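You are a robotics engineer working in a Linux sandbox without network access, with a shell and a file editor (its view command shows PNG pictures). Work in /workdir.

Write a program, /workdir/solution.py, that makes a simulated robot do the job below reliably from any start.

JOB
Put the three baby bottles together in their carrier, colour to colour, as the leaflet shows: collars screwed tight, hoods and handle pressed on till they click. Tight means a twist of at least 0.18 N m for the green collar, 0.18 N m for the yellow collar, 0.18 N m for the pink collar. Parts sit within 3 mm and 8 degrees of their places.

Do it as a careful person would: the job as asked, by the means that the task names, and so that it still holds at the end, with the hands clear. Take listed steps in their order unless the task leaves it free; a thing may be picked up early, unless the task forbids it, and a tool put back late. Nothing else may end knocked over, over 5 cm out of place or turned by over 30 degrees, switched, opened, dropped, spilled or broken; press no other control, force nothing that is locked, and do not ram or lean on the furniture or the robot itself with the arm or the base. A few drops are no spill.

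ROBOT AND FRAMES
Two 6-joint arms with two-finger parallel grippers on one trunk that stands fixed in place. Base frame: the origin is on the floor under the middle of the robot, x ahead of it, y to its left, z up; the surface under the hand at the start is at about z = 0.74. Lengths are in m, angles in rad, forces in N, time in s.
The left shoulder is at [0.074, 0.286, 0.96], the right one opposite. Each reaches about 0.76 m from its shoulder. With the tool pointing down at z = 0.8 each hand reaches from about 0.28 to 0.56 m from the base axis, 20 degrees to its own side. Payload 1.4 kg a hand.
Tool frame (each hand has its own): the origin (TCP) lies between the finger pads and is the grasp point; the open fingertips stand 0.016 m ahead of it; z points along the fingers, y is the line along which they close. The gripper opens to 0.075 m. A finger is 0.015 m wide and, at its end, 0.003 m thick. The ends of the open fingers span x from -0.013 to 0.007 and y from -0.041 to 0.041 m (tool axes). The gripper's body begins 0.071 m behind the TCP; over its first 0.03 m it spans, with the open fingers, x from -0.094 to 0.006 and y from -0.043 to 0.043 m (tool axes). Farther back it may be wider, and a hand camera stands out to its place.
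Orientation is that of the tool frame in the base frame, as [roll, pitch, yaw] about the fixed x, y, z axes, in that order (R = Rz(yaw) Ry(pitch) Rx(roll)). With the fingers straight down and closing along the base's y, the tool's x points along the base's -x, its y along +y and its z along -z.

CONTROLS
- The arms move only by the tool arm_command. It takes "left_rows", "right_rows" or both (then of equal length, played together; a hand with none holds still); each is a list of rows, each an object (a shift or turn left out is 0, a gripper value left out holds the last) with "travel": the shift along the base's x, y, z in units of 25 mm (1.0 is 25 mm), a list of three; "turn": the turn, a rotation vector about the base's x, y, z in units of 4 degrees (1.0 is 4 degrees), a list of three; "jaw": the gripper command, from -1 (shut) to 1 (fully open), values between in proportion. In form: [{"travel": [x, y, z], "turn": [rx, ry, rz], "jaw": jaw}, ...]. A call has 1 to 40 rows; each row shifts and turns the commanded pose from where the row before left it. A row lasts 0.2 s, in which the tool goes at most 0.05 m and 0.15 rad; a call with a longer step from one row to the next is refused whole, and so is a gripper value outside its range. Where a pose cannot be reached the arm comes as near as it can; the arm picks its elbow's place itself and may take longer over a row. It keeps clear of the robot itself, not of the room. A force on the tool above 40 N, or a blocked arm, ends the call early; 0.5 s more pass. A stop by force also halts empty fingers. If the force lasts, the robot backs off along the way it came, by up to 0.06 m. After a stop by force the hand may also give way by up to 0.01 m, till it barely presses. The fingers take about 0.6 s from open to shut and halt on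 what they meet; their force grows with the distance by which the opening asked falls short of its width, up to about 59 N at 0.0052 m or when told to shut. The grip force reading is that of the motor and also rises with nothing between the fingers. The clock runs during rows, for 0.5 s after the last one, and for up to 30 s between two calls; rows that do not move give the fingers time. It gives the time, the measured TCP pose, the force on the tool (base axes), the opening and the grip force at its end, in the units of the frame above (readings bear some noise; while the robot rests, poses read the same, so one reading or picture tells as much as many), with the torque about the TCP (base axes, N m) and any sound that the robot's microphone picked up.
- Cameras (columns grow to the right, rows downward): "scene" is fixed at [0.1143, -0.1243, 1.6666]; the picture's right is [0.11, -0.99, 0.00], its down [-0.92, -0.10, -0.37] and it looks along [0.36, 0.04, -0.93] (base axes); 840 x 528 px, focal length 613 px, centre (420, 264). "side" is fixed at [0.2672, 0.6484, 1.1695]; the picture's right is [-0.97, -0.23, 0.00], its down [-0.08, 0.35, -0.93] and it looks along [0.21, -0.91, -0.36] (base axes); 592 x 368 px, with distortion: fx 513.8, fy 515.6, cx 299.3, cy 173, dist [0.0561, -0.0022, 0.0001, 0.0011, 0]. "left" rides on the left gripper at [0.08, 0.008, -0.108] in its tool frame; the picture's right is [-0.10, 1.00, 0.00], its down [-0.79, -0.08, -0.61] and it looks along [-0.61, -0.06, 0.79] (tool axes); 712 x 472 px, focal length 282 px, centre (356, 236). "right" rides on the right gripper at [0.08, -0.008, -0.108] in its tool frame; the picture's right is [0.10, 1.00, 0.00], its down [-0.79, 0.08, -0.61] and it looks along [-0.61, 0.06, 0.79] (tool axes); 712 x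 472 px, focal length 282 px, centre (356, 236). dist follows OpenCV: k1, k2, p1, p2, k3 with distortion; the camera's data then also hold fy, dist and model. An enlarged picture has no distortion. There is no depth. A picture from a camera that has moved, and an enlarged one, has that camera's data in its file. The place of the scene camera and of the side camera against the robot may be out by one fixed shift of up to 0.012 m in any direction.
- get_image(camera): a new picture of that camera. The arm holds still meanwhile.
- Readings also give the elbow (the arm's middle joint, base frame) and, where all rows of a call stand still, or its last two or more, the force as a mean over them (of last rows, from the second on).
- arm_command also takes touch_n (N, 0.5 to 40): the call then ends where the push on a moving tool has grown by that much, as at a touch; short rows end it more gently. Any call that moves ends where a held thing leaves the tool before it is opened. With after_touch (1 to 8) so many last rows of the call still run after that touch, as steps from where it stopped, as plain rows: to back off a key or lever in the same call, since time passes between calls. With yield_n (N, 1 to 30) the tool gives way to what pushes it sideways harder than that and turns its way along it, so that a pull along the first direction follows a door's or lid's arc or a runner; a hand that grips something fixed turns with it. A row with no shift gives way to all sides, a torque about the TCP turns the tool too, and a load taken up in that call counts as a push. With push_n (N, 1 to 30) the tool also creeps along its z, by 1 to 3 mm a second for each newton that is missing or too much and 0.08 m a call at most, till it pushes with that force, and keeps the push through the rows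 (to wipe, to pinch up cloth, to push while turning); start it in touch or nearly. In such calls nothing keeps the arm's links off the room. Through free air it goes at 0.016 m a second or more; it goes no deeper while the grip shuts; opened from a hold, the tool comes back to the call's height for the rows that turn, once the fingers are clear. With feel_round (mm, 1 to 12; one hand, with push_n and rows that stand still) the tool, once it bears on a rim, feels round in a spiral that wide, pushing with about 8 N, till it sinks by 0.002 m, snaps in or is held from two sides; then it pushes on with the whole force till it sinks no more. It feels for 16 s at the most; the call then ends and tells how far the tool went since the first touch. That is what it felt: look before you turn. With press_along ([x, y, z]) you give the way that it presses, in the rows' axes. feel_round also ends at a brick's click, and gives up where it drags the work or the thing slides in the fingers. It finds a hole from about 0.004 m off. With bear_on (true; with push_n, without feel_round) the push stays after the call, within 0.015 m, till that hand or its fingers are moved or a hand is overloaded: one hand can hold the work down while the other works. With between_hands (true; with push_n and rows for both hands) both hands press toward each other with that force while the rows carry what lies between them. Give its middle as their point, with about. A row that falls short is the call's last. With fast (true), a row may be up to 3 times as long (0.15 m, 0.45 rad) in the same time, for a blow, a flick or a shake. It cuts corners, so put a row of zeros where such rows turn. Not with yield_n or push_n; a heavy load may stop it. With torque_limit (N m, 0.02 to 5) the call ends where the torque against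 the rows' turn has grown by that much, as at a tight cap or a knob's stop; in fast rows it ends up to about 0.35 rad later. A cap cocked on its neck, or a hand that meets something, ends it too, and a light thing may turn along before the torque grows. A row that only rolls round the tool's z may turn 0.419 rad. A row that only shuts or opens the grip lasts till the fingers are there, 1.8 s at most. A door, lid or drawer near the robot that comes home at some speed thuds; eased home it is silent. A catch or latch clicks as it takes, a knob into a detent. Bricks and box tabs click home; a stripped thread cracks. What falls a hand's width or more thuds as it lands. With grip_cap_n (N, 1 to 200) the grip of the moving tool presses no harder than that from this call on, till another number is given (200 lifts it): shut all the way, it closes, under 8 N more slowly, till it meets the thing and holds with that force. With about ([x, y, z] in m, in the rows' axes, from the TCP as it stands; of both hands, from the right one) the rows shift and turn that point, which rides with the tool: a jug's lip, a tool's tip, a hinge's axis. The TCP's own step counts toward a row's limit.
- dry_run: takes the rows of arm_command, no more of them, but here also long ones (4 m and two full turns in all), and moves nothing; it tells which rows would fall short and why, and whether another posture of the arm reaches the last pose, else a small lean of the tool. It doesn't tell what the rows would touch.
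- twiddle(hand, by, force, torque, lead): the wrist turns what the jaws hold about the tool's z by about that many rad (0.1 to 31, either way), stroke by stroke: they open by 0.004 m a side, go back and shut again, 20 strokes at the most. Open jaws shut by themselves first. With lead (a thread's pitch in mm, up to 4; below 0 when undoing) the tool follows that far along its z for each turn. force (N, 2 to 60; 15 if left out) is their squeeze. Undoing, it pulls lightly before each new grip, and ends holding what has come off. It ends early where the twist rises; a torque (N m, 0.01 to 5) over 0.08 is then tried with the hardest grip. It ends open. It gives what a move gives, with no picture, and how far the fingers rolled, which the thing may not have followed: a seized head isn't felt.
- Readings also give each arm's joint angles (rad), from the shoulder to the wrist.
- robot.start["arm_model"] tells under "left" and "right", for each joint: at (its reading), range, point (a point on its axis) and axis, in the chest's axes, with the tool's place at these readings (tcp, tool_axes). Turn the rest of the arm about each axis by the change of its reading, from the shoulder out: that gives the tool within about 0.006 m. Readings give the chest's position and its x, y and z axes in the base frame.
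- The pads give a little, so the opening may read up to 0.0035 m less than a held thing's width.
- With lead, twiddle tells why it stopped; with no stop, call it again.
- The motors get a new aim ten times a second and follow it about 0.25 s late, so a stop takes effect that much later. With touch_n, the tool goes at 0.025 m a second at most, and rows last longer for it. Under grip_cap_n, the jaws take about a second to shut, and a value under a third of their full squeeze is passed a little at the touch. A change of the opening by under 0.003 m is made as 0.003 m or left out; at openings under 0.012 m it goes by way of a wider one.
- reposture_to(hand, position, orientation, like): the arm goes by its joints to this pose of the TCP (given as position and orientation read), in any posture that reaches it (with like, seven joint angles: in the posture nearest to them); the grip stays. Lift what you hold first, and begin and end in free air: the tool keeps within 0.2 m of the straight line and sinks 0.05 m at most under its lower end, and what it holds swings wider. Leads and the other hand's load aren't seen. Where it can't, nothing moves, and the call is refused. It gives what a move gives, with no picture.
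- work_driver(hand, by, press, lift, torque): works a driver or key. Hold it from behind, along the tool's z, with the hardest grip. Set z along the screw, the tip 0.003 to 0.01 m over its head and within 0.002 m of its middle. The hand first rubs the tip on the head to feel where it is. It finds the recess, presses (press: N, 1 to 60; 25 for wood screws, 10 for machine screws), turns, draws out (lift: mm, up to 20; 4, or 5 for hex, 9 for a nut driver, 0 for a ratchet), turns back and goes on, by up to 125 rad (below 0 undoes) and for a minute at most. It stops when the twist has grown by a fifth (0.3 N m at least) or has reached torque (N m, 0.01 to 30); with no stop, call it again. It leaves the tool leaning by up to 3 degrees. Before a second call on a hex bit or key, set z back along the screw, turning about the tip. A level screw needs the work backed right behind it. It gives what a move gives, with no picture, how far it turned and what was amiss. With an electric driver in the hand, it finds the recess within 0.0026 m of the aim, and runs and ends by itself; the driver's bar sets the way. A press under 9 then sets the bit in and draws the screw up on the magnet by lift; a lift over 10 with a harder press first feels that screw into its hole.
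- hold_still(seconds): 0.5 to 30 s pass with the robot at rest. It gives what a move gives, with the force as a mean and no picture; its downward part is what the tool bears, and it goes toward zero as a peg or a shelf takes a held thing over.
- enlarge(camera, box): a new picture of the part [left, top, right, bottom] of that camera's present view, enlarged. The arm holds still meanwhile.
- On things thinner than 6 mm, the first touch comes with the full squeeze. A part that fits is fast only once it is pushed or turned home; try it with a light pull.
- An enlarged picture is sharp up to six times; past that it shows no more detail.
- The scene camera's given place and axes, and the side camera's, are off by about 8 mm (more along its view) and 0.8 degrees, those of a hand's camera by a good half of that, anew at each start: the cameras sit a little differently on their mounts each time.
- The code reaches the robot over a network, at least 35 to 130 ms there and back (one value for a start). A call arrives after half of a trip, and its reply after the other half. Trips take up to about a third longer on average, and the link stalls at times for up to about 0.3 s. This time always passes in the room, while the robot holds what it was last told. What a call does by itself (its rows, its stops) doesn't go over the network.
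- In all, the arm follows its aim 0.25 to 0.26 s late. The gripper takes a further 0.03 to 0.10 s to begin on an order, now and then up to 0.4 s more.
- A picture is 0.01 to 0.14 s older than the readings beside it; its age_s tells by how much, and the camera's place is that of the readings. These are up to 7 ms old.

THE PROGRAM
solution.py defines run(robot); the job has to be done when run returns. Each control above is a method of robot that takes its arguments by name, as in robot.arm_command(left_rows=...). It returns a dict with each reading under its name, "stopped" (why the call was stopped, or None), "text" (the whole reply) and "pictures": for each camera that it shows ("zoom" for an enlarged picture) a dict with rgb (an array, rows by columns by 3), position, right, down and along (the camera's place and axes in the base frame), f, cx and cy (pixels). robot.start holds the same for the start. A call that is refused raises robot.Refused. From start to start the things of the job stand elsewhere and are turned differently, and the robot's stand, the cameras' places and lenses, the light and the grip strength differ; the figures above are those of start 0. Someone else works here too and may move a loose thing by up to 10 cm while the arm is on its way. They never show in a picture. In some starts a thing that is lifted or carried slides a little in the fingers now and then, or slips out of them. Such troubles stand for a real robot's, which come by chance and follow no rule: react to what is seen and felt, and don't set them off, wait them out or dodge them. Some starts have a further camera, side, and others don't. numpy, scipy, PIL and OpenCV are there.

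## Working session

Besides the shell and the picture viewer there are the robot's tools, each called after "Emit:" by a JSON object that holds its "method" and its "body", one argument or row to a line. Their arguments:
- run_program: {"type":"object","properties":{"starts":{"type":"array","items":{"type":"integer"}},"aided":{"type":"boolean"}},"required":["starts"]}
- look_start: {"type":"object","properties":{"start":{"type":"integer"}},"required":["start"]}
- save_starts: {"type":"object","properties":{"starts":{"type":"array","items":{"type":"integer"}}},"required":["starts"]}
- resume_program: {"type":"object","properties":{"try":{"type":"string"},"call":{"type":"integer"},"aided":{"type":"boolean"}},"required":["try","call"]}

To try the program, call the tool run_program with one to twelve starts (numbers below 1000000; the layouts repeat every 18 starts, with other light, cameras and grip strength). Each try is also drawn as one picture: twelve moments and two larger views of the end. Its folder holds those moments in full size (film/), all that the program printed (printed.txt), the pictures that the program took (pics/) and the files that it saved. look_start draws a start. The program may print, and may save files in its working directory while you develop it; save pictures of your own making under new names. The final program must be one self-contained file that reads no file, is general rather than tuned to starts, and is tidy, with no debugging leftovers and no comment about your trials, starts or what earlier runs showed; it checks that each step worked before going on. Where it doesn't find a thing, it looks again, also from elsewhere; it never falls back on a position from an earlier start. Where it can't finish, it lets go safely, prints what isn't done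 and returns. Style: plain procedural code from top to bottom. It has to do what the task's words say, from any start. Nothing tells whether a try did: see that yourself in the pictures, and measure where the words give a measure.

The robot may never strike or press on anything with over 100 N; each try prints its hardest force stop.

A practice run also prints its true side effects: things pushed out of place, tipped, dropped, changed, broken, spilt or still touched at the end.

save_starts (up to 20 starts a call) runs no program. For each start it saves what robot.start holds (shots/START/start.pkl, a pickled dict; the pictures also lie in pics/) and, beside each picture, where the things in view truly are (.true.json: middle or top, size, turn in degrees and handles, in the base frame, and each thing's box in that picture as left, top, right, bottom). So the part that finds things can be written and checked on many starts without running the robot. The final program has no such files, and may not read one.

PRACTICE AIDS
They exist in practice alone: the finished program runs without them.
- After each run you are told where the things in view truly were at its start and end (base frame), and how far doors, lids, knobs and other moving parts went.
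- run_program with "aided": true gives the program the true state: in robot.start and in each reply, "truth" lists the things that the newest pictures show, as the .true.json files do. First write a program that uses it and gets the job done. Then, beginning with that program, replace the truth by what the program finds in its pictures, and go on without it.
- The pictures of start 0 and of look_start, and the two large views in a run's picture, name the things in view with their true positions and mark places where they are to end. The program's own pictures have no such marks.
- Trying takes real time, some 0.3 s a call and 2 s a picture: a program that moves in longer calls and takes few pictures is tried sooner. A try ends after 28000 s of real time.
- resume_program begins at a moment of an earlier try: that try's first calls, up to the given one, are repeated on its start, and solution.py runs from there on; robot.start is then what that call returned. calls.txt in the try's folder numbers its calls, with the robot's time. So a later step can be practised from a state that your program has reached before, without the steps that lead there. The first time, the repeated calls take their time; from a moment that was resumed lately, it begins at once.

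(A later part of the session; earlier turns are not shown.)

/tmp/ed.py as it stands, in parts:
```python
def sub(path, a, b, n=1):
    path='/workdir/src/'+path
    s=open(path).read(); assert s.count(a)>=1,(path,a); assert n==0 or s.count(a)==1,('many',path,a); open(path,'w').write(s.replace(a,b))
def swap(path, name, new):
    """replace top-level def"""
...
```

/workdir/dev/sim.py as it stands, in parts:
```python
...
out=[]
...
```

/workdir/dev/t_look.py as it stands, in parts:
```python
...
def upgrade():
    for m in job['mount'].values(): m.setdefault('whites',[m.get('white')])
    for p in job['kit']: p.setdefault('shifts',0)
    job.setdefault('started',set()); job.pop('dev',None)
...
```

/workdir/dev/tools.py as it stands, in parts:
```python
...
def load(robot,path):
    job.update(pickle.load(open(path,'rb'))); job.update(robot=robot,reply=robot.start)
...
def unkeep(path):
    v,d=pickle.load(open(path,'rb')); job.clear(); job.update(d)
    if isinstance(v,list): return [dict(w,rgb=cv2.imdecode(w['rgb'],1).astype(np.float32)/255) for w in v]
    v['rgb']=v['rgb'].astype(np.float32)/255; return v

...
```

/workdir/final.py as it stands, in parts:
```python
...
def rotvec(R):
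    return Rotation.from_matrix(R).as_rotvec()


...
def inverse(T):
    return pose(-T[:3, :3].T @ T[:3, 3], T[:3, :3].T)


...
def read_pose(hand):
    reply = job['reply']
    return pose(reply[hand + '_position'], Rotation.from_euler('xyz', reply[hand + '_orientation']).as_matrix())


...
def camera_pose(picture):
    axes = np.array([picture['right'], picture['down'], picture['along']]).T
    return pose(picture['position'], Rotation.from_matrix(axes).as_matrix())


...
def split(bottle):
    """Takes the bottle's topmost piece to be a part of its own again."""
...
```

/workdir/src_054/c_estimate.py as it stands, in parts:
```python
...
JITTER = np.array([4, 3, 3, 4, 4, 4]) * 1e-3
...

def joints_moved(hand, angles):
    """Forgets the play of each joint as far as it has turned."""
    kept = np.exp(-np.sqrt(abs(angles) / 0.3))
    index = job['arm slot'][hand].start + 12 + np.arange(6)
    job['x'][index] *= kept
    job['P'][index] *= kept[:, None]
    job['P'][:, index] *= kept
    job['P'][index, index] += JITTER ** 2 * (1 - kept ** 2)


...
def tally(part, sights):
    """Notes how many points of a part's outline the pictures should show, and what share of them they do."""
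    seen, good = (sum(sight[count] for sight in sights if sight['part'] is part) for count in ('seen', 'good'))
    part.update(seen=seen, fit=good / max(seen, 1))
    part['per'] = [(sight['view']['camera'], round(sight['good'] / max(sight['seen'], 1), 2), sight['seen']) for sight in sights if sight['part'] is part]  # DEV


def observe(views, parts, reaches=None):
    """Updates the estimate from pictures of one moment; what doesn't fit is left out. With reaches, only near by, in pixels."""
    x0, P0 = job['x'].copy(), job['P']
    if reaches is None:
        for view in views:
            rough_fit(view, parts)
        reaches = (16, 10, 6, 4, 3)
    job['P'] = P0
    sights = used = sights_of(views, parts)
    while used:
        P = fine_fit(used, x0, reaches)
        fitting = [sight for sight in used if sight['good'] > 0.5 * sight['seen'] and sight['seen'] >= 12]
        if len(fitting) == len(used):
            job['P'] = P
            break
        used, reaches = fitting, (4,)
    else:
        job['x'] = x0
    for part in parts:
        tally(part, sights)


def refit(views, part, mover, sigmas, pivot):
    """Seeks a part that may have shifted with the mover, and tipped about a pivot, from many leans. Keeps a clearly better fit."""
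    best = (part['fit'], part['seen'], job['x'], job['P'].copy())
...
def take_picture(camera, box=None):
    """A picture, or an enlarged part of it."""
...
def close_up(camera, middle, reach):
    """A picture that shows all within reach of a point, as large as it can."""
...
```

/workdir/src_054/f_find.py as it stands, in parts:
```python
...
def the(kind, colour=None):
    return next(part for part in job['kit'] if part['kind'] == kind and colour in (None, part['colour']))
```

```bash
cd /workdir; sed -n '20,60p' dev/tools.py; ls runs/054_start95 | grep -v "^v[0-9]*.jpg\|^c[0-9]*.pkl" | tail -12; ls dev; du -sh runs; df -h /workdir | tail -1
```

```text
        T=part_frame(p,fr)[0]; u=None
        for c,e in visible_edges(view,p,fr,pcs):
            U=project(view,apply(T,e['points']))[0]
            for u in U: cv2.circle(im,tuple(int(t) for t in((u+.5)*scale-.5)*8),7,(0,0,255) if p['fit']>.5 else (255,255,0),-1,cv2.LINE_AA,3)
        if u is not None: cv2.putText(im,f"{p['fit']:.2f}",tuple(int(t) for t in U.mean(0)*scale),0,.45,(255,255,255),1,cv2.LINE_AA)
    job['n']=job.get('n',0)+1
    cv2.putText(im,f"{job['n']} {name}",(4,14),0,.5,(255,0,255),1,cv2.LINE_AA)
    cv2.imwrite(f"v{job['n']:03d}.jpg",im,[1,88])
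def save(name):
    pickle.dump({k:v for k,v in job.items() if k not in('robot','reply')},open(name+'.pkl','wb'))
def load(robot,path):
    job.update(pickle.load(open(path,'rb'))); job.update(robot=robot,reply=robot.start)
def get_part(kind,colour=None,near=None):
    c=[p for p in job['parts'] if p['kind']==kind and colour in(None,p['colour'])]
    if near is not None: c.sort(key=lambda p:np.linalg.norm(part_pose(p)[:2,3]-near[:2]))
    return c[0]
def truth_now(kind,near,cam='scene'):
    tr=[t for t in truth_parts(job['robot'].get_image(camera=cam)['truth']) if t[0]==kind]
    t=min(tr,key=lambda t:np.linalg.norm(t[2][:3,3]-near))[3]
    return {k:t[k] for k in('name','centre','yaw','tilt','foot_top_z')}
def status(h):
    r=job['reply']; return f"t{r['t']:.1f} F{np.round(r[h+'_ft_force'],1)} M{np.round(r[h+'_moment'],2)} w{r[h+'_width']} g{r[h+'_gripper_force']} {r['stopped'] or ''} {r.get('sound','')}"
def calibrate(hand):
    f=add_part('fingers','black',np.eye(4),np.zeros(6),hand)
    v=take_picture(hand,tool_pose(hand)[:3,3],2); observe(v,[f]); draw(v,'fingers',[f]); print(hand,'eye',job['x'][job['mount slot'][hand]]*1e3,f['fit'])
def at(h,p,tilt,dyaw=0): p=np.array(p); return pose(p,leaning(heading(h,p)+dyaw*DEG,tilt*DEG))
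def rep(p): T=part_pose(p); return f"{p['name']} {np.round(T[:3,3]*1e3,1)} tilt {np.round(T[:2,2]/DEG,1)} fit {p['fit']:.2f}/{p['seen']}"
def keep(views,name):
    d={k:v for k,v in job.items() if k not in('robot','kept','log','dev')}; d['reply']={k:v for k,v in job['reply'].items() if k not in('pictures','truth')}
    vs=[dict({k:view[k] for k in('camera','f','centre','T')},rgb=cv2.imencode('.png',np.clip(view['rgb']*255,0,255).round().astype(np.uint8))[1]) for view in views]
    pickle.dump((vs,d),open(f"k_{name}.pkl",'wb'))
def unkeep(path):
    v,d=pickle.load(open(path,'rb')); job.clear(); job.update(d)
    if isinstance(v,list): return [dict(w,rgb=cv2.imdecode(w['rgb'],1).astype(np.float32)/255) for w in v]
    v['rgb']=v['rgb'].astype(np.float32)/255; return v

def torques(h):
    r=job['reply']; T=read_pose(h); a=posture(h,T); J=np.c_[np.cross(a['axes'],T[:3,3]-a['points']),a['axes']]
    return J@np.r_[r[h+'_ft_force'],r[h+'_moment']]
def merge(base,p,z):
    base['pieces'].append((p['kind'],p['colour'],UP*z)); job['parts']=[q for q in job['parts'] if q is not p]
k_393.pkl
k_395.pkl
k_397.pkl
k_399.pkl
k_401.pkl
k_405.pkl
k_409.pkl
k_413.pkl
log.txt
pics
printed.txt
solution.py
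__pycache__
an1.py
an2.py
an3.py
an4.py
an5.py
an6.py
an_cal.py
an_line.py
bundle.py
fing.py
fing2.py
fitprof.py
handview.py
hooks.py
kin.py
lay.py
mont.py
mv.py
prof.py
rect.py
sim.py
sv.py
t_b.py
t_bulge.py
t_costs.py
t_f69.py
t_far.py
t_far2.py
t_find.py
t_find2.py
t_fit.py
t_free.py
t_handle.py
t_handle_cmp.py
t_held.py
t_look.py
t_map.py
t_ov.py
t_pair.py
t_points.py
t_refit.py
t_route.py
t_shut.py
t_simck.py
t_squash.py
t_station.py
t_stats.py
t_sweep.py
t_sweep2.py
t_tint.py
t_trunk.py
t_white.py
tools.py
vis.py
x_cal.py
x_grip.py
x_handle.py
x_nudge.py
x_reach.py
23G	runs
/dev/vda        252G   25G   57G  30% /
```

```bash
cd /workdir; cat > /tmp/e4.py <<'EOF'
import sys; sys.path.insert(0,'/tmp')
from ed import *
sub('c_estimate.py','''    for part in parts:
        tally(part, sights)


def refit(''','''    for part in parts:
        tally(part, sights)
    return sights


def refit(''')
sub('c_estimate.py','''    """Updates the estimate from pictures of one moment; what doesn't fit is left out. With reaches, only near by, in pixels."""''',
'''    """Updates the estimate from pictures of one moment, and gives their sights; what doesn't fit is left out.
    With reaches, it looks only near by, in pixels."""''')
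swap('c_estimate.py','joints_moved','''
def play_of(hand):
    """The place of an arm's play in the estimate."""
    return job['arm slot'][hand].start + 12 + np.arange(6)


def joints_moved(hand, angles):
    """Forgets the play of each joint as far as it has turned."""
    kept, index = np.exp(-np.sqrt(abs(angles) / 0.3)), play_of(hand)
    job['x'][index] *= kept
    job['P'][index] *= kept[:, None]
    job['P'][:, index] *= kept
    job['P'][index, index] += JITTER ** 2 * (1 - kept ** 2)
''')
swap('f_find.py','look','''
def astray(hand, sights):
    """Whether a hand's picture misses several things at once, so that it is the hand that isn't where it was thought to be."""
    own = [sight for sight in sights if sight['view']['camera'] == hand and sight['part']['holder'] != hand and sight['seen'] >= 40]
    things = {id(sight['part'] if sight['part']['loose'] else the('carrier')) for sight in own}
    return len(things) > 1 and all(sight['good'] < 0.5 * sight['seen'] for sight in own)


def take_in(views):
    """Brings the estimate into line with pictures of one moment."""
    sights = observe(views, job['parts'])
    for hand in [hand for hand in HANDS if astray(hand, sights)]:
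        x, P = job['x'].copy(), job['P'].copy()
        job['P'][play_of(hand), play_of(hand)] += (5 * JITTER) ** 2
        if astray(hand, observe(views, job['parts'])):
            job.update(x=x, P=P)
        dev('ASTRAY', hand, job['x'][play_of(hand)] * 1e3, job['x'] is x)  # DEV


def look(cameras, middle=None, reach=None):
    views = [take_picture(camera) if middle is None else close_up(camera, middle, reach) for camera in cameras]
    dev(keep=views)  # DEV
    take_in(views)
    for view in views: dev(view=view, quiet=True)  # DEV
    return views
''')
EOF
python3 /tmp/e4.py; cd dev; cat > t_astray.py <<'EOF'
from t_look import *
from tools import unkeep,draw
for f in sys.argv[1:]:
    vs=unkeep('/workdir/runs/'+f); upgrade(); job['dev']=lambda *a,**k: print('  ',a) if a else None
    take_in(vs); print(f,[(p['kind'][:2],p['per']) for p in job['parts'] if p['seen']])
EOF
python3 t_astray.py 054_start95/k_333.pkl 054_start95/k_346.pkl 054_start95/k_378.pkl; ls ../runs/053_start604/k_{207,331,332}.pkl ../runs/054_start100/k_221.pkl ../runs/054_start101/k_087.pkl
```

```text
   ('ASTRAY', 'right', array([ -1.08, -20.12, -11.97, -20.44,   0.81,  -2.52]), False)
054_start95/k_333.pkl [('ha', [('left', np.float64(0.95), 375), ('right', np.float64(0.91), 247)]), ('bo', [('left', np.float64(0.89), 195), ('right', np.float64(0.82), 144)]), ('bo', [('left', np.float64(0.85), 324), ('right', np.float64(0.86), 266)]), ('bo', [('left', np.float64(0.92), 12), ('right', np.float64(0.81), 108)]), ('ca', [('right', np.float64(0.85), 333)])]
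   ('ASTRAY', 'right', array([ -0.47,  -8.21,  15.75,   8.02,   0.1 , -14.14]), False)
054_start95/k_346.pkl [('ha', [('left', np.float64(0.98), 370), ('right', np.float64(0.88), 203)]), ('bo', [('left', np.float64(0.86), 212), ('right', np.float64(0.92), 100)]), ('bo', [('left', np.float64(0.82), 325), ('right', np.float64(0.73), 216)]), ('bo', [('left', np.float64(0.96), 25), ('right', np.float64(0.79), 77)]), ('ca', [('right', np.float64(0.82), 421)])]
   ('ASTRAY', 'right', array([  0.98, -14.78, -20.67, -11.12,  -1.64,   1.55]), False)
054_start95/k_378.pkl [('bo', [('left', np.float64(0.88), 182), ('right', np.float64(0.8), 132)]), ('bo', [('left', np.float64(0.85), 322), ('right', np.float64(0.85), 246)]), ('bo', [('right', np.float64(0.69), 99)]), ('ca', [('right', np.float64(0.84), 353)]), ('ha', [('left', np.float64(0.97), 364), ('right', np.float64(0.87), 227)])]
../runs/054_start101/k_087.pklls: cannot access '../runs/053_start604/k_207.pkl': No such file or directory
ls: cannot access '../runs/053_start604/k_331.pkl': No such file or directory
ls: cannot access '../runs/053_start604/k_332.pkl': No such file or directory
ls: cannot access '../runs/054_start100/k_221.pkl': No such file or directory
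```

```bash
cd /workdir/dev; cat > t_stale.py <<'EOF'
from t_look import *
from tools import unkeep
import json
run='/workdir/runs/'+sys.argv[1]
J=[(f,json.load(open(f))) for f in sorted(glob.glob(run+'/pics/*.json'),key=lambda f:int(os.path.basename(f).split('_')[0])) if 'true' not in f]
P=np.array([d['position'] for f,d in J]); F=np.array([d['f'] for f,d in J]); C=np.array([d['cx'] for f,d in J])
out=[]
for k in sorted(glob.glob(run+'/k_*.pkl')):
    vs,d=pickle.load(open(k,'rb')); job.clear(); job.update(d)
    for v in vs:
        h=v['camera']
        if h not in HANDS: continue
        T=read_pose(h)@job['mount'][h]['T']; i=np.argmin(np.linalg.norm(P-T[:3,3],axis=1)+abs(F-v['f'])+abs(C-.5-v['centre'][0]))
        E=inverse(T)@camera_pose(J[i][1]); out.append((np.linalg.norm(E[:3,3])*1e3,np.linalg.norm(rotvec(E[:3,:3]))*1e3,k[-7:-4],h,J[i][1].get('age_s')))
out.sort(reverse=True); print(len(out),np.percentile([o[0] for o in out],[50,90,99]).round(2)); [print('%.1f mm %.1f mrad'%o[:2],o[2:]) for o in out[:8]]
print([o for o in out if o[2] in('333','346','378')])
EOF
python3 t_stale.py 054_start95
```

```text
287 [0.94 1.36 7.35]
9.1 mm 32.3 mrad ('333', 'right', 0.106)
7.5 mm 23.1 mrad ('378', 'right', 0.097)
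7.3 mm 27.4 mrad ('345', 'right', 0.114)
7.3 mm 27.4 mrad ('342', 'right', 0.114)
5.4 mm 16.2 mrad ('391', 'right', 0.102)
4.9 mm 15.7 mrad ('390', 'right', 0.111)
4.9 mm 15.7 mrad ('387', 'right', 0.111)
1.8 mm 2.6 mrad ('346', 'right', 0.106)
[(np.float64(9.142967785174548), np.float64(32.29243137136099), '333', 'right', 0.106), (np.float64(7.506788355255217), np.float64(23.115029350103615), '378', 'right', 0.097), (np.float64(1.7787711249842415), np.float64(2.587079523973241), '346', 'right', 0.106), (np.float64(0.994907093307779), np.float64(1.485954020401988), '333', 'left', 0.109), (np.float64(0.7313080504647275), np.float64(2.7932569032955112), '346', 'left', 0.118), (np.float64(0.5363549262622354), np.float64(1.405757983997183), '378', 'left', 0.099)]
```

```bash
cd /workdir; ls; wc -l src/*.py; cat src/c_estimate.py
```

```text
dev
final.py
lg.sh
m.sh
pics
runs
shots
solution.py
src
src_040
src_047
src_048
src_049
src_051
src_054
src_old
start0
stub.py
view
   196 src/a_base.py
   195 src/b_shapes.py
   459 src/c_estimate.py
   159 src/d_motion.py
   110 src/e_room.py
   246 src/f_find.py
   372 src/g_plan.py
   305 src/h_hands.py
   518 src/i_steps.py
    26 src/x_drop.py
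  2586 total
from b_shapes import *
# ---------------------------------------------------------------- the running estimate
# One Kalman filter holds the errors of both arms, of the cameras' mounts and of every part's pose.

JITTER = np.array([4, 3, 3, 4, 4, 4]) * 1e-3
ARM_ERRORS = np.r_[0.015, 0.012, 0.015, 0.08, 0.035, 0.09,   # joint offsets
                   0, 0.001, 0.002, 0.006, 0.012, 0,         # sag for each N m of load
                   JITTER,                                   # play, which changes as a joint moves
                   0.03, 0.006, 0.006, 0.008, 0.01, 0]       # place and lean of the arm's base
USUAL_SAG = np.array([0, 0, 0, 0.011, 0.025, 0])
MOUNT_ERRORS = {'scene': [0.008, 0.008, 0.014, 0.012, 0.012, 0.012], 'left': [0.004, 0.004, 0.006, 0.005, 0.005, 0.005]}
MOUNT_ERRORS['right'] = MOUNT_ERRORS['left']

# a finger in mm: tool x, distance from its inner face, tool z
FINGER_OUTSIDE = np.array([(6.5, 0, 16.5), (6.5, 2.7, 16.5), (6.5, 7.5, -10.4), (6.5, 20.8, -42)]) * MM
FINGER_INSIDE = np.array([(-4.6, 0, 16), (-13, 0, 8), (-26, 0.5, -8), (-40, 1.9, -20)]) * MM
# its cross-sections: tool z, x of the back edge, thickness
FINGER_SLICES = np.array([(16.5, -5, 2.7), (8, -13, 4.3), (-10.4, -29, 7.5), (-48, -80, 23.5), (-62, -94, 23.5)]) * MM


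def new_slot(sigmas):
    """Adds unknowns to the estimate and gives their place in it."""
    size, count = len(job['x']), len(sigmas)
    job['x'], job['P'] = np.pad(job['x'], (0, count)), np.pad(job['P'], (0, count))
    job['P'][size:, size:] = np.diag(np.square(sigmas))
    return slice(size, size + count)


def camera_pose(picture):
    axes = np.array([picture['right'], picture['down'], picture['along']]).T
    return pose(picture['position'], Rotation.from_matrix(axes).as_matrix())


def start_estimate():
    job.update(x=np.zeros(0), P=np.zeros((0, 0)), parts=[], mount={})
    job['arm slot'] = {hand: new_slot(ARM_ERRORS) for hand in HANDS}
    job['mount slot'] = {camera: new_slot(sigmas) for camera, sigmas in MOUNT_ERRORS.items()}
    for hand in HANDS:
        job['x'][job['arm slot'][hand]][6:12] = USUAL_SAG
        ahead = pose(arm_base(hand) + [0.33, 0, -0.06], leaning(0, 0))   # here the errors all but cancel at the fingertips
        T, J = hand_frame(hand, ahead)
        measure((adjoint(pose(-T[:3, 3])) @ J)[:3], (ahead - T)[:3, 3], [0.003] * 3)
    for camera in MOUNT_ERRORS:
        picture = job['robot'].get_image(camera=camera)['pictures'][camera]
        carrier = read_pose(camera) if camera in HANDS else np.eye(4)
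        job['mount'][camera] = {'T': inverse(carrier) @ camera_pose(picture), 'f': picture['f'], 'whites': [white_of(picture['rgb'])],
                                'centre': np.array([picture['cx'], picture['cy']]), 'size': np.array(picture['rgb'].shape[1::-1])}


def hand_frame(hand, reading=None):
    """The true tool pose for a reading, and how it depends on the unknowns. With no hand, the base frame."""
    J = np.zeros((6, len(job['x'])))
    if hand not in HANDS:
        return np.eye(4), J
    reading = read_pose(hand) if reading is None else reading
    arm, slot = posture(hand, reading), job['arm slot'][hand]
    joints = np.c_[np.eye(6), np.diag(gravity_load(arm)), np.eye(6)]
    base = adjoint(pose(arm_base(hand)))
    errors = job['x'][slot]
    J[:, slot] = np.c_[joint_twists(arm).T @ joints, base]
    return screw(base @ errors[18:]) @ turned_by(arm, joints @ errors[:18], reading), J


def tool_pose(hand):
    return hand_frame(hand)[0]


def joints_for(hand, poses):
    """What the joints read when the tool truly has one or many poses, and how far that is from the arm's limits."""
    errors = job['x'][job['arm slot'][hand]]
    arm = true = posture(hand, inverse(screw(adjoint(pose(arm_base(hand))) @ errors[18:])) @ poses)
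    for _ in range(2):
        angles = true['angles'] - errors[:6] - errors[6:12] * gravity_load(arm) - errors[12:18]
        arm = posture(hand, tool_at(hand, angles))
    return angles, np.minimum(0.15 * np.minimum(angles - JOINT_LOW - 0.03, JOINT_HIGH - angles - 0.03).min(-1), true['stretch'])


def reading_for(hand, T):
    return within_limits(hand, joints_for(hand, T)[0])


def reach_slack(hand, poses):
    return joints_for(hand, poses)[1]


def all_frames():
    return {holder: hand_frame(holder) for holder in HANDS + (None,)}


def riding(frame, local, slot):
    """Pose and dependence on the unknowns of something that rides on a frame."""
    T, J = frame[0] @ local @ screw(job['x'][slot]), frame[1].copy()
    J[:, slot] += adjoint(T)
    return T, J


def part_frame(part, frames=None):
    return riding(frames[part['holder']] if frames else hand_frame(part['holder']), part['local'], part['slot'])


def part_pose(part):
    return part_frame(part)[0]


def camera_frame(camera, frames=None):
    frame = frames[camera if camera in HANDS else None] if frames else hand_frame(camera)
    return riding(frame, job['mount'][camera]['T'], job['mount slot'][camera])


def add_part(kind, colour, T, sigmas, holder=None):
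    """A new part; its pieces are (shape, colour, foot in the part's frame)."""
    if kind == 'carrier':
        pieces = [('ring', tint, foot) for tint, foot in RING_AT.items()] + [('peg', 'white', PEG_AT)]
    else:
        pieces = [(kind, 'pale ' + colour if kind in ('bottle', 'hood') else colour, np.zeros(3))] if kind in SHAPES else []
    return {'slot': new_slot(sigmas), 'kind': kind, 'colour': colour, 'name': f'{colour} {kind}', 'pieces': pieces,
            'holder': holder, 'local': T, 'loose': True, 'seen': 0, 'fit': 0.0, 'guesses': [], 'balks': [], 'shifts': 0}


def riders(part):
    """The parts that go along when this one moves."""
    return [other for other in job['parts'] if part['kind'] == 'carrier' and not other['loose']]


def loosen(part, sigmas, pivot=np.zeros(3)):
    """Allows for the part having shifted along its own axes, and turned about them round a pivot."""
    change = np.zeros((len(job['x']), 6))
    change[part['slot']] = adjoint(pose(pivot)) * sigmas
    for rider in riders(part):
        change[rider['slot']] = adjoint(inverse(part_pose(rider)) @ part_pose(part)) @ change[part['slot']]
    job['P'] += change @ change.T


def put_at(part, T, sigmas):
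    """Forgets what was known of a part's pose and takes it to be at T."""
    slot = part['slot']
    job['x'][slot] = job['P'][slot] = job['P'][:, slot] = 0
    part.update(holder=None, local=T)
    loosen(part, sigmas)


def pass_to(part, holder):
    """From now on the part rides on this hand or, with None, stays where it is."""
    T, J = part_frame(part)
    carrier, carrier_J = hand_frame(holder)
    change = np.eye(len(job['x']))
    change[part['slot']] = adjoint(inverse(T)) @ (J - carrier_J)
    job['P'] = change @ job['P'] @ change.T
    job['x'][part['slot']] = 0
    part.update(holder=holder, local=inverse(carrier) @ T)


def measure(J, miss, sigmas):
    """Takes in that J times the unknowns' errors equals miss."""
    gain = np.linalg.solve(J @ job['P'] @ J.T + np.diag(np.square(sigmas)), J @ job['P']).T
    job['x'] = job['x'] + gain @ miss
    job['P'] = job['P'] - gain @ J @ job['P']
    job['P'] = (job['P'] + job['P'].T) / 2


def stands_at(part, height):
    """Takes in that a part stands upright with its foot at this height."""
    T, J = part_frame(part)
    measure((adjoint(pose(-T[:3, 3])) @ J)[2:5], np.r_[height - T[2, 3], np.cross(T[:3, 2], UP)[:2]], [0.2 * MM, 0.002, 0.002])


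def between_fingers(part):
    """Takes in that a held part's axis runs midway between the fingers."""
    T, J = riding(hand_frame(None), part['local'], part['slot'])
    points = T[:3, 3] + np.outer(np.array([-0.02, 0.02]) - T[:3, 3] @ T[:3, 2], T[:3, 2])
    measure(np.array([(adjoint(pose(-point)) @ J)[1] for point in points]), -points[:, 1], [MM, MM])


def play_of(hand):
    """The place of an arm's play in the estimate."""
    return job['arm slot'][hand].start + 12 + np.arange(6)


def joints_moved(hand, angles):
    """Forgets the play of each joint as far as it has turned."""
    kept, index = np.exp(-np.sqrt(abs(angles) / 0.3)), play_of(hand)
    job['x'][index] *= kept
    job['P'][index] *= kept[:, None]
    job['P'][:, index] *= kept
    job['P'][index, index] += JITTER ** 2 * (1 - kept ** 2)


# ---------------------------------------------------------------- fitting the estimate to a picture

def slab_corners(i):
    return np.array([(x, y, z) for z, back, thick in FINGER_SLICES[i:i + 2] for x in (back, 6.5 * MM) for y in (0, thick)])


FINGER_HULLS = [ConvexHull(slab_corners(i)).equations for i in range(len(FINGER_SLICES) - 1)]
PALM_HULL = ConvexHull([(x, y, z) for x in (-0.094, 0.009) for y in (-0.048, 0.048) for z in (-0.056, -0.1)]).equations


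def hull_covers(hull, points, eye):
    at_eye, at_point = hull[:, :3] @ eye + hull[:, 3] - 0.6 * MM, points @ hull[:, :3].T + hull[:, 3] - 0.6 * MM
    crossing = at_eye / np.where(abs(at_eye - at_point) < 1e-9, 1e-9, at_eye - at_point)
    enter = np.where(at_eye > 0, np.where(at_point > 0, 2, crossing), 0).max(1)
    return enter < np.where((at_eye <= 0) & (at_point > 0), crossing, 1).min(1)


def hands_cover(frames, points, eye):
    """Which points the grippers hide from the eye."""
    hidden = np.zeros(len(points), bool)
    for hand in HANDS:
        local = apply(inverse(frames[hand][0]), np.r_[[eye], points])
        hidden |= hull_covers(PALM_HULL, local[1:], local[0])
        for sign in (-1, 1):
            finger = local * [1, sign, 1] - [0, opening(hand) / 2, 0]
            for hull in FINGER_HULLS:
                hidden |= hull_covers(hull, finger[1:], finger[0])
    return hidden


def finger_outline(hand):
    rows = []
    for sign in (-1, 1):
        for corners, outward, counts in ((FINGER_OUTSIDE, [0, sign, 1], (3, 14, 16)), (FINGER_INSIDE, [-0.3, -sign, 0], (4, 8, 6))):
            corners = (corners + [0, opening(hand) / 2, 0]) * [1, sign, 1]
            for start, end, count in zip(corners, corners[1:], counts):
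                points = np.linspace(start, end, count + 2)[1:-1]
                rows.append(np.c_[points, np.tile(np.r_[unit(end - start), outward], (count, 1))])
    rows = np.concatenate(rows)
    return {'points': rows[:, :3], 'along': rows[:, 3:6], 'outward': rows[:, 6:], 'bore': np.zeros(len(rows), bool)}


def moved(edge, T):
    return dict(edge, points=apply(T, edge['points']), along=edge['along'] @ T[:3, :3].T, outward=edge['outward'] @ T[:3, :3].T)


def solids(frames):
    """Every piece of every part as (part, shape, colour, foot, axis)."""
    found = []
    for part in job['parts']:
        T = part_frame(part, frames)[0]
        found += [(part, SHAPES[shape], colour, apply(T, foot), T[:3, 2]) for shape, colour, foot in part['pieces']]
    return found


def visible_edges(view, part, frames, pieces, border=2):
    """The outlines of a part's pieces that the camera should see, as (colour, outline in the part's frame)."""
    if part['kind'] == 'fingers':
        return [('black', finger_outline(part['holder']))]
    T, eye = part_frame(part, frames)[0], view['T'][:3, 3]
    edges = []
    for name, colour, foot in part['pieces']:
        shape, foot, axis = SHAPES[name], apply(T, foot), T[:3, 2]
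        middle = foot + axis * shape['height'] / 2
        pixel, depth = project(view, middle)
        size = np.hypot(shape['radius'], shape['height'] / 2)
        if not in_picture(view, pixel, depth, border - 1.5 * view['f'] * size / max(depth, 0.02)):
            continue
        edge = outline(shape, foot, axis, eye, max(0.8 * MM, 3 * depth / view['f']))
        if part['holder'] and len(part['pieces']) == 1 and opening(part['holder']) > 0.7 * SOFT_WIDTHS.get(name, 1):
            across = frames[part['holder']][0][:3, 1]
            squash = max(0, 1 - opening(part['holder']) / SOFT_WIDTHS[name])
            edge['points'] -= squash * np.outer((edge['points'] - foot) @ across, across)
        edge = only(edge, in_picture(view, *project(view, edge['points']), border))
        for _, other, _, other_foot, other_axis in pieces:
            off = other_foot + other_axis * other['height'] / 2 - middle
            close = np.linalg.norm(np.cross(off, unit(eye - middle))) < size + np.hypot(other['radius'], other['height'] / 2)
            if close and len(edge['points']) and not (other is shape and np.allclose(other_foot, foot)):
                edge = only(edge, ~covers(other, other_foot, other_axis, edge['points'], eye, 0.2 * MM))
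        edge = only(edge, ~hands_cover(frames, edge['points'], eye))
        if len(edge['points']) >= 4:
            edges.append((colour, moved(edge, inverse(T))))
    return edges


def colour_map(view, colour):
    if colour not in view:
        view[colour] = likeness(view['rgb'], colour)
    return view[colour]


def refresh(views):
    """Brings the pictures' camera poses up to date with the estimate, and gives the hands' frames."""
    frames = all_frames()
    for view in views:
        view['T'], view['J'] = camera_frame(view['camera'], frames)
    return frames


def rough_fit(view, parts):
    """Shifts the parts' outlines over the picture, as far as their places are in doubt, till they cover their colours."""
    frames = refresh([view])
    pieces = solids(frames)
    edges = [visible_edges(view, part, frames, pieces, -20) for part in parts]
    shown = [(part, edge) for part, edge in zip(parts, edges) if edge and part['kind'] != 'handle']   # white shows nowhere by its tint
    for group in [[pair for pair in shown if pair[0]['holder'] is None]] + [[pair] for pair in shown]:
        outlines, slopes = [], []
        for part, edge in group:
            T, J = part_frame(part, frames)
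            outlines += [(colour, moved(each, T)) for colour, each in edge]
            middle = outlines[-1][1]['points'].mean(0)
            slopes.append(misfit(view, np.array([middle, middle]), {'normals': np.eye(2), 'goal': 0})[1] @ (J - view['J']))
        if not group:
            continue
        slope = np.mean(slopes, axis=0)
        doubt = slope @ job['P'] @ slope.T
        radius = min(3.5 * np.sqrt(np.linalg.eigvalsh(doubt)[1]), 150)
        if radius < 10:
            continue
        grid = np.linspace(-radius, radius, 31)
        shifts, depth = np.stack(np.meshgrid(grid, grid), -1).reshape(-1, 2), max(2, radius / 15)
        score, count = np.zeros(len(shifts)), 0
        for colour, edge in outlines:
            pixels, normals = (values[::2, None] for values in edge_normals(view, edge))
            inside, outside = (sample(colour_map(view, colour), pixels + sign * depth * normals + shifts) for sign in (-1, 1))
            score, count = score + (inside * (1 - outside)).sum(0), count + len(pixels)
        score = score / count - 0.012 * (shifts @ np.linalg.inv(doubt + 4 * np.eye(2)) * shifts).sum(1)
        if score.max() > 0.25 and count >= 10:
            measure(slope, shifts[score.argmax()], [1 + depth] * 2)
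            frames = refresh([view])


def model_error(view, T):
    """How far one picture can mislead about a part's pose, as a twist's covariance."""
    ray = T[:3, 3] - view['T'][:3, 3]
    distance, ray = np.linalg.norm(ray), unit(ray)
    error = np.diag([(0.1 * MM + 0.15 * distance / view['f']) ** 2] * 3 + [0.004 ** 2] * 3)
    error[:3, :3] += np.outer(ray, ray) * (0.005 * distance) ** 2
    A = adjoint(pose(T[:3, 3]))
    return A @ error @ A.T


def sights_of(views, parts):
    """Each part in each picture that should show it."""
    frames = refresh(views)
    pieces = solids(frames)
    return [{'view': view, 'part': part} for view in views for part in parts if visible_edges(view, part, frames, pieces)]


def fine_fit(sights, x0, reaches):
    """Draws the outlines onto the pictures' edges. Gives the new covariance and counts the points that are seen and that fit."""
    P, size = job['P'], 6 * len(sights)
    views, slack = list({id(sight['view']): sight['view'] for sight in sights}.values()), np.zeros(size)
    frames = refresh(views)
    for number, reach in enumerate(reaches):
        pieces = solids(frames)
        for i, sight in enumerate(sights):
            if number % 2 == 0:
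                sight['edges'] = visible_edges(sight['view'], sight['part'], frames, pieces)
            T = screw(slack[6 * i:6 * i + 6]) @ part_frame(sight['part'], frames)[0]
            sight['matches'] = [dict(match_edges(sight['view'], moved(edge, T), colour, reach), points=edge['points'])
                                for colour, edge in sight['edges']]
        for spread in reach * np.array([0.5, 0.3, 0.2]):
            M, H, S, pull = np.zeros((size, len(x0))), np.zeros((size, size)), np.zeros((size, size)), np.zeros(size)
            for i, sight in enumerate(sights):
                view, block, (T, J) = sight['view'], slice(6 * i, 6 * i + 6), part_frame(sight['part'], frames)
                M[block], S[block, block] = J - view['J'], model_error(view, T)
                tolerance = 1 + 0.2 * MM * view['f'] / np.linalg.norm(T[:3, 3] - view['T'][:3, 3])
                scale = max(spread, 0.6 * tolerance)
                sight['seen'] = sight['good'] = 0
                for match in sight['matches']:
                    miss, slope = misfit(view, apply(screw(slack[block]) @ T, match['points']), match)
                    weight = match['weight'] / (1 + (miss / scale) ** 2) ** 2 / (2 * scale) ** 2
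                    H[block, block] += slope.T @ (slope * weight[:, None])
                    pull[block] += slope.T @ (weight * miss)
                    sight['seen'] += len(miss)
                    edges, tinted = (((abs(miss) < tolerance) & (match['weight'] > least)).sum() for least in (0.3, 0.38))
                    sight['good'] += min(edges, 2 * tinted)
            system = np.eye(size) + H @ (M @ P @ M.T + S)
            share = np.linalg.solve(system, pull + H @ (M @ (job['x'] - x0) + slack))
            job['x'], slack = x0 + P @ M.T @ share, S @ share
            frames = refresh(views)
    P = P - P @ M.T @ np.linalg.solve(system, H @ M @ P)
    return (P + P.T) / 2


def tally(part, sights):
    """Notes how many points of a part's outline the pictures should show, and what share of them they do."""
    seen, good = (sum(sight[count] for sight in sights if sight['part'] is part) for count in ('seen', 'good'))
    part.update(seen=seen, fit=good / max(seen, 1))
    part['per'] = [(sight['view']['camera'], round(sight['good'] / max(sight['seen'], 1), 2), sight['seen']) for sight in sights if sight['part'] is part]  # DEV


def observe(views, parts, reaches=None):
    """Updates the estimate from pictures of one moment, and gives their sights; what doesn't fit is left out.
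    With reaches, it looks only near by, in pixels."""
    x0, P0 = job['x'].copy(), job['P']
    if reaches is None:
        for view in views:
            rough_fit(view, parts)
        reaches = (16, 10, 6, 4, 3)
    job['P'] = P0
    sights = used = sights_of(views, parts)
    while used:
        P = fine_fit(used, x0, reaches)
        fitting = [sight for sight in used if sight['good'] > 0.5 * sight['seen'] and sight['seen'] >= 12]
        if len(fitting) == len(used):
            job['P'] = P
            break
        used, reaches = fitting, (4,)
    else:
        job['x'] = x0
    for part in parts:
        tally(part, sights)
    return sights


def refit(views, part, mover, sigmas, pivot):
    """Seeks a part that may have shifted with the mover, and tipped about a pivot, from many leans. Keeps a clearly better fit."""
    best = (part['fit'], part['seen'], job['x'], job['P'].copy())
    least, sights = max(part['fit'] + 0.1, 0.6), sights_of(views, [part])
    loosen(mover, sigmas, pivot)
    if mover['holder']:
        between_fingers(mover)
    x0, P0 = job['x'], job['P']
    leans = [(1, angle) for angle in range(0, 360, 90)] + [(2, angle) for angle in range(0, 360, 45)] if sigmas[3] > 0.05 else []
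    for size, angle in [(0, 0)] + leans if sights else []:
        job['x'], job['P'] = x0.copy(), P0
        job['x'][part['slot']] += adjoint(pose(pivot))[:, 3:] @ (size * sigmas[3] * level(angle * DEG))
        for view in views:
            rough_fit(view, [part])
        job['P'] = P0
        P = fine_fit(sights, x0, (24, 16, 10, 6, 4, 3))
        tally(part, sights)
        if part['fit'] > max(best[0], least) and part['seen'] >= 30:
            best = (part['fit'], part['seen'], job['x'], P)
        if best[0] > 0.85:
            break
    part['fit'], part['seen'], job['x'], job['P'] = best


def listen(reply):
    job['clicks'] += any(sound in str(reply.get('heard')) for sound in ('click', 'snap'))
    return reply


def take_picture(camera, box=None):
    """A picture, or an enlarged part of it."""
    if box is None:
        picture = listen(job['robot'].get_image(camera=camera))['pictures'][camera]
        job['mount'][camera]['whites'].append(white_of(picture['rgb']))
    else:
        picture = listen(job['robot'].enlarge(camera=camera, box=np.ravel(box).tolist()))['pictures']['zoom']
    white = np.median(job['mount'][camera]['whites'], axis=0)
    return {'camera': camera, 'T': camera_frame(camera)[0], 'f': picture['f'], 'centre': np.array([picture['cx'], picture['cy']]) - 0.5,
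            'rgb': np.minimum(picture['rgb'] / (255 * white), 1 / white.max()).astype(np.float32)}


def close_up(camera, middle, reach):
    """A picture that shows all within reach of a point, as large as it can."""
    mount = job['mount'][camera]
    pixel, depth = project(dict(mount, T=camera_frame(camera)[0]), middle)
    half = mount['size'] / 2 * np.clip(2 * mount['f'] * reach / max(depth, 0.02) / mount['size'][1], 1 / 6, 1)
    centre = np.clip(pixel, half, mount['size'] - half)
    return take_picture(camera, [centre - half, centre + half])


def sharp_picture(camera):
    """The camera's whole view, put together from four enlarged quarters."""
    width, height = job['mount'][camera]['size'] / 2
    tiles = [[take_picture(camera, [x, y, x + width, y + height]) for x in (0, width)] for y in (0, height)]
    return dict(tiles[0][0], rgb=np.vstack([np.hstack([tile['rgb'] for tile in row]) for row in tiles]))
```

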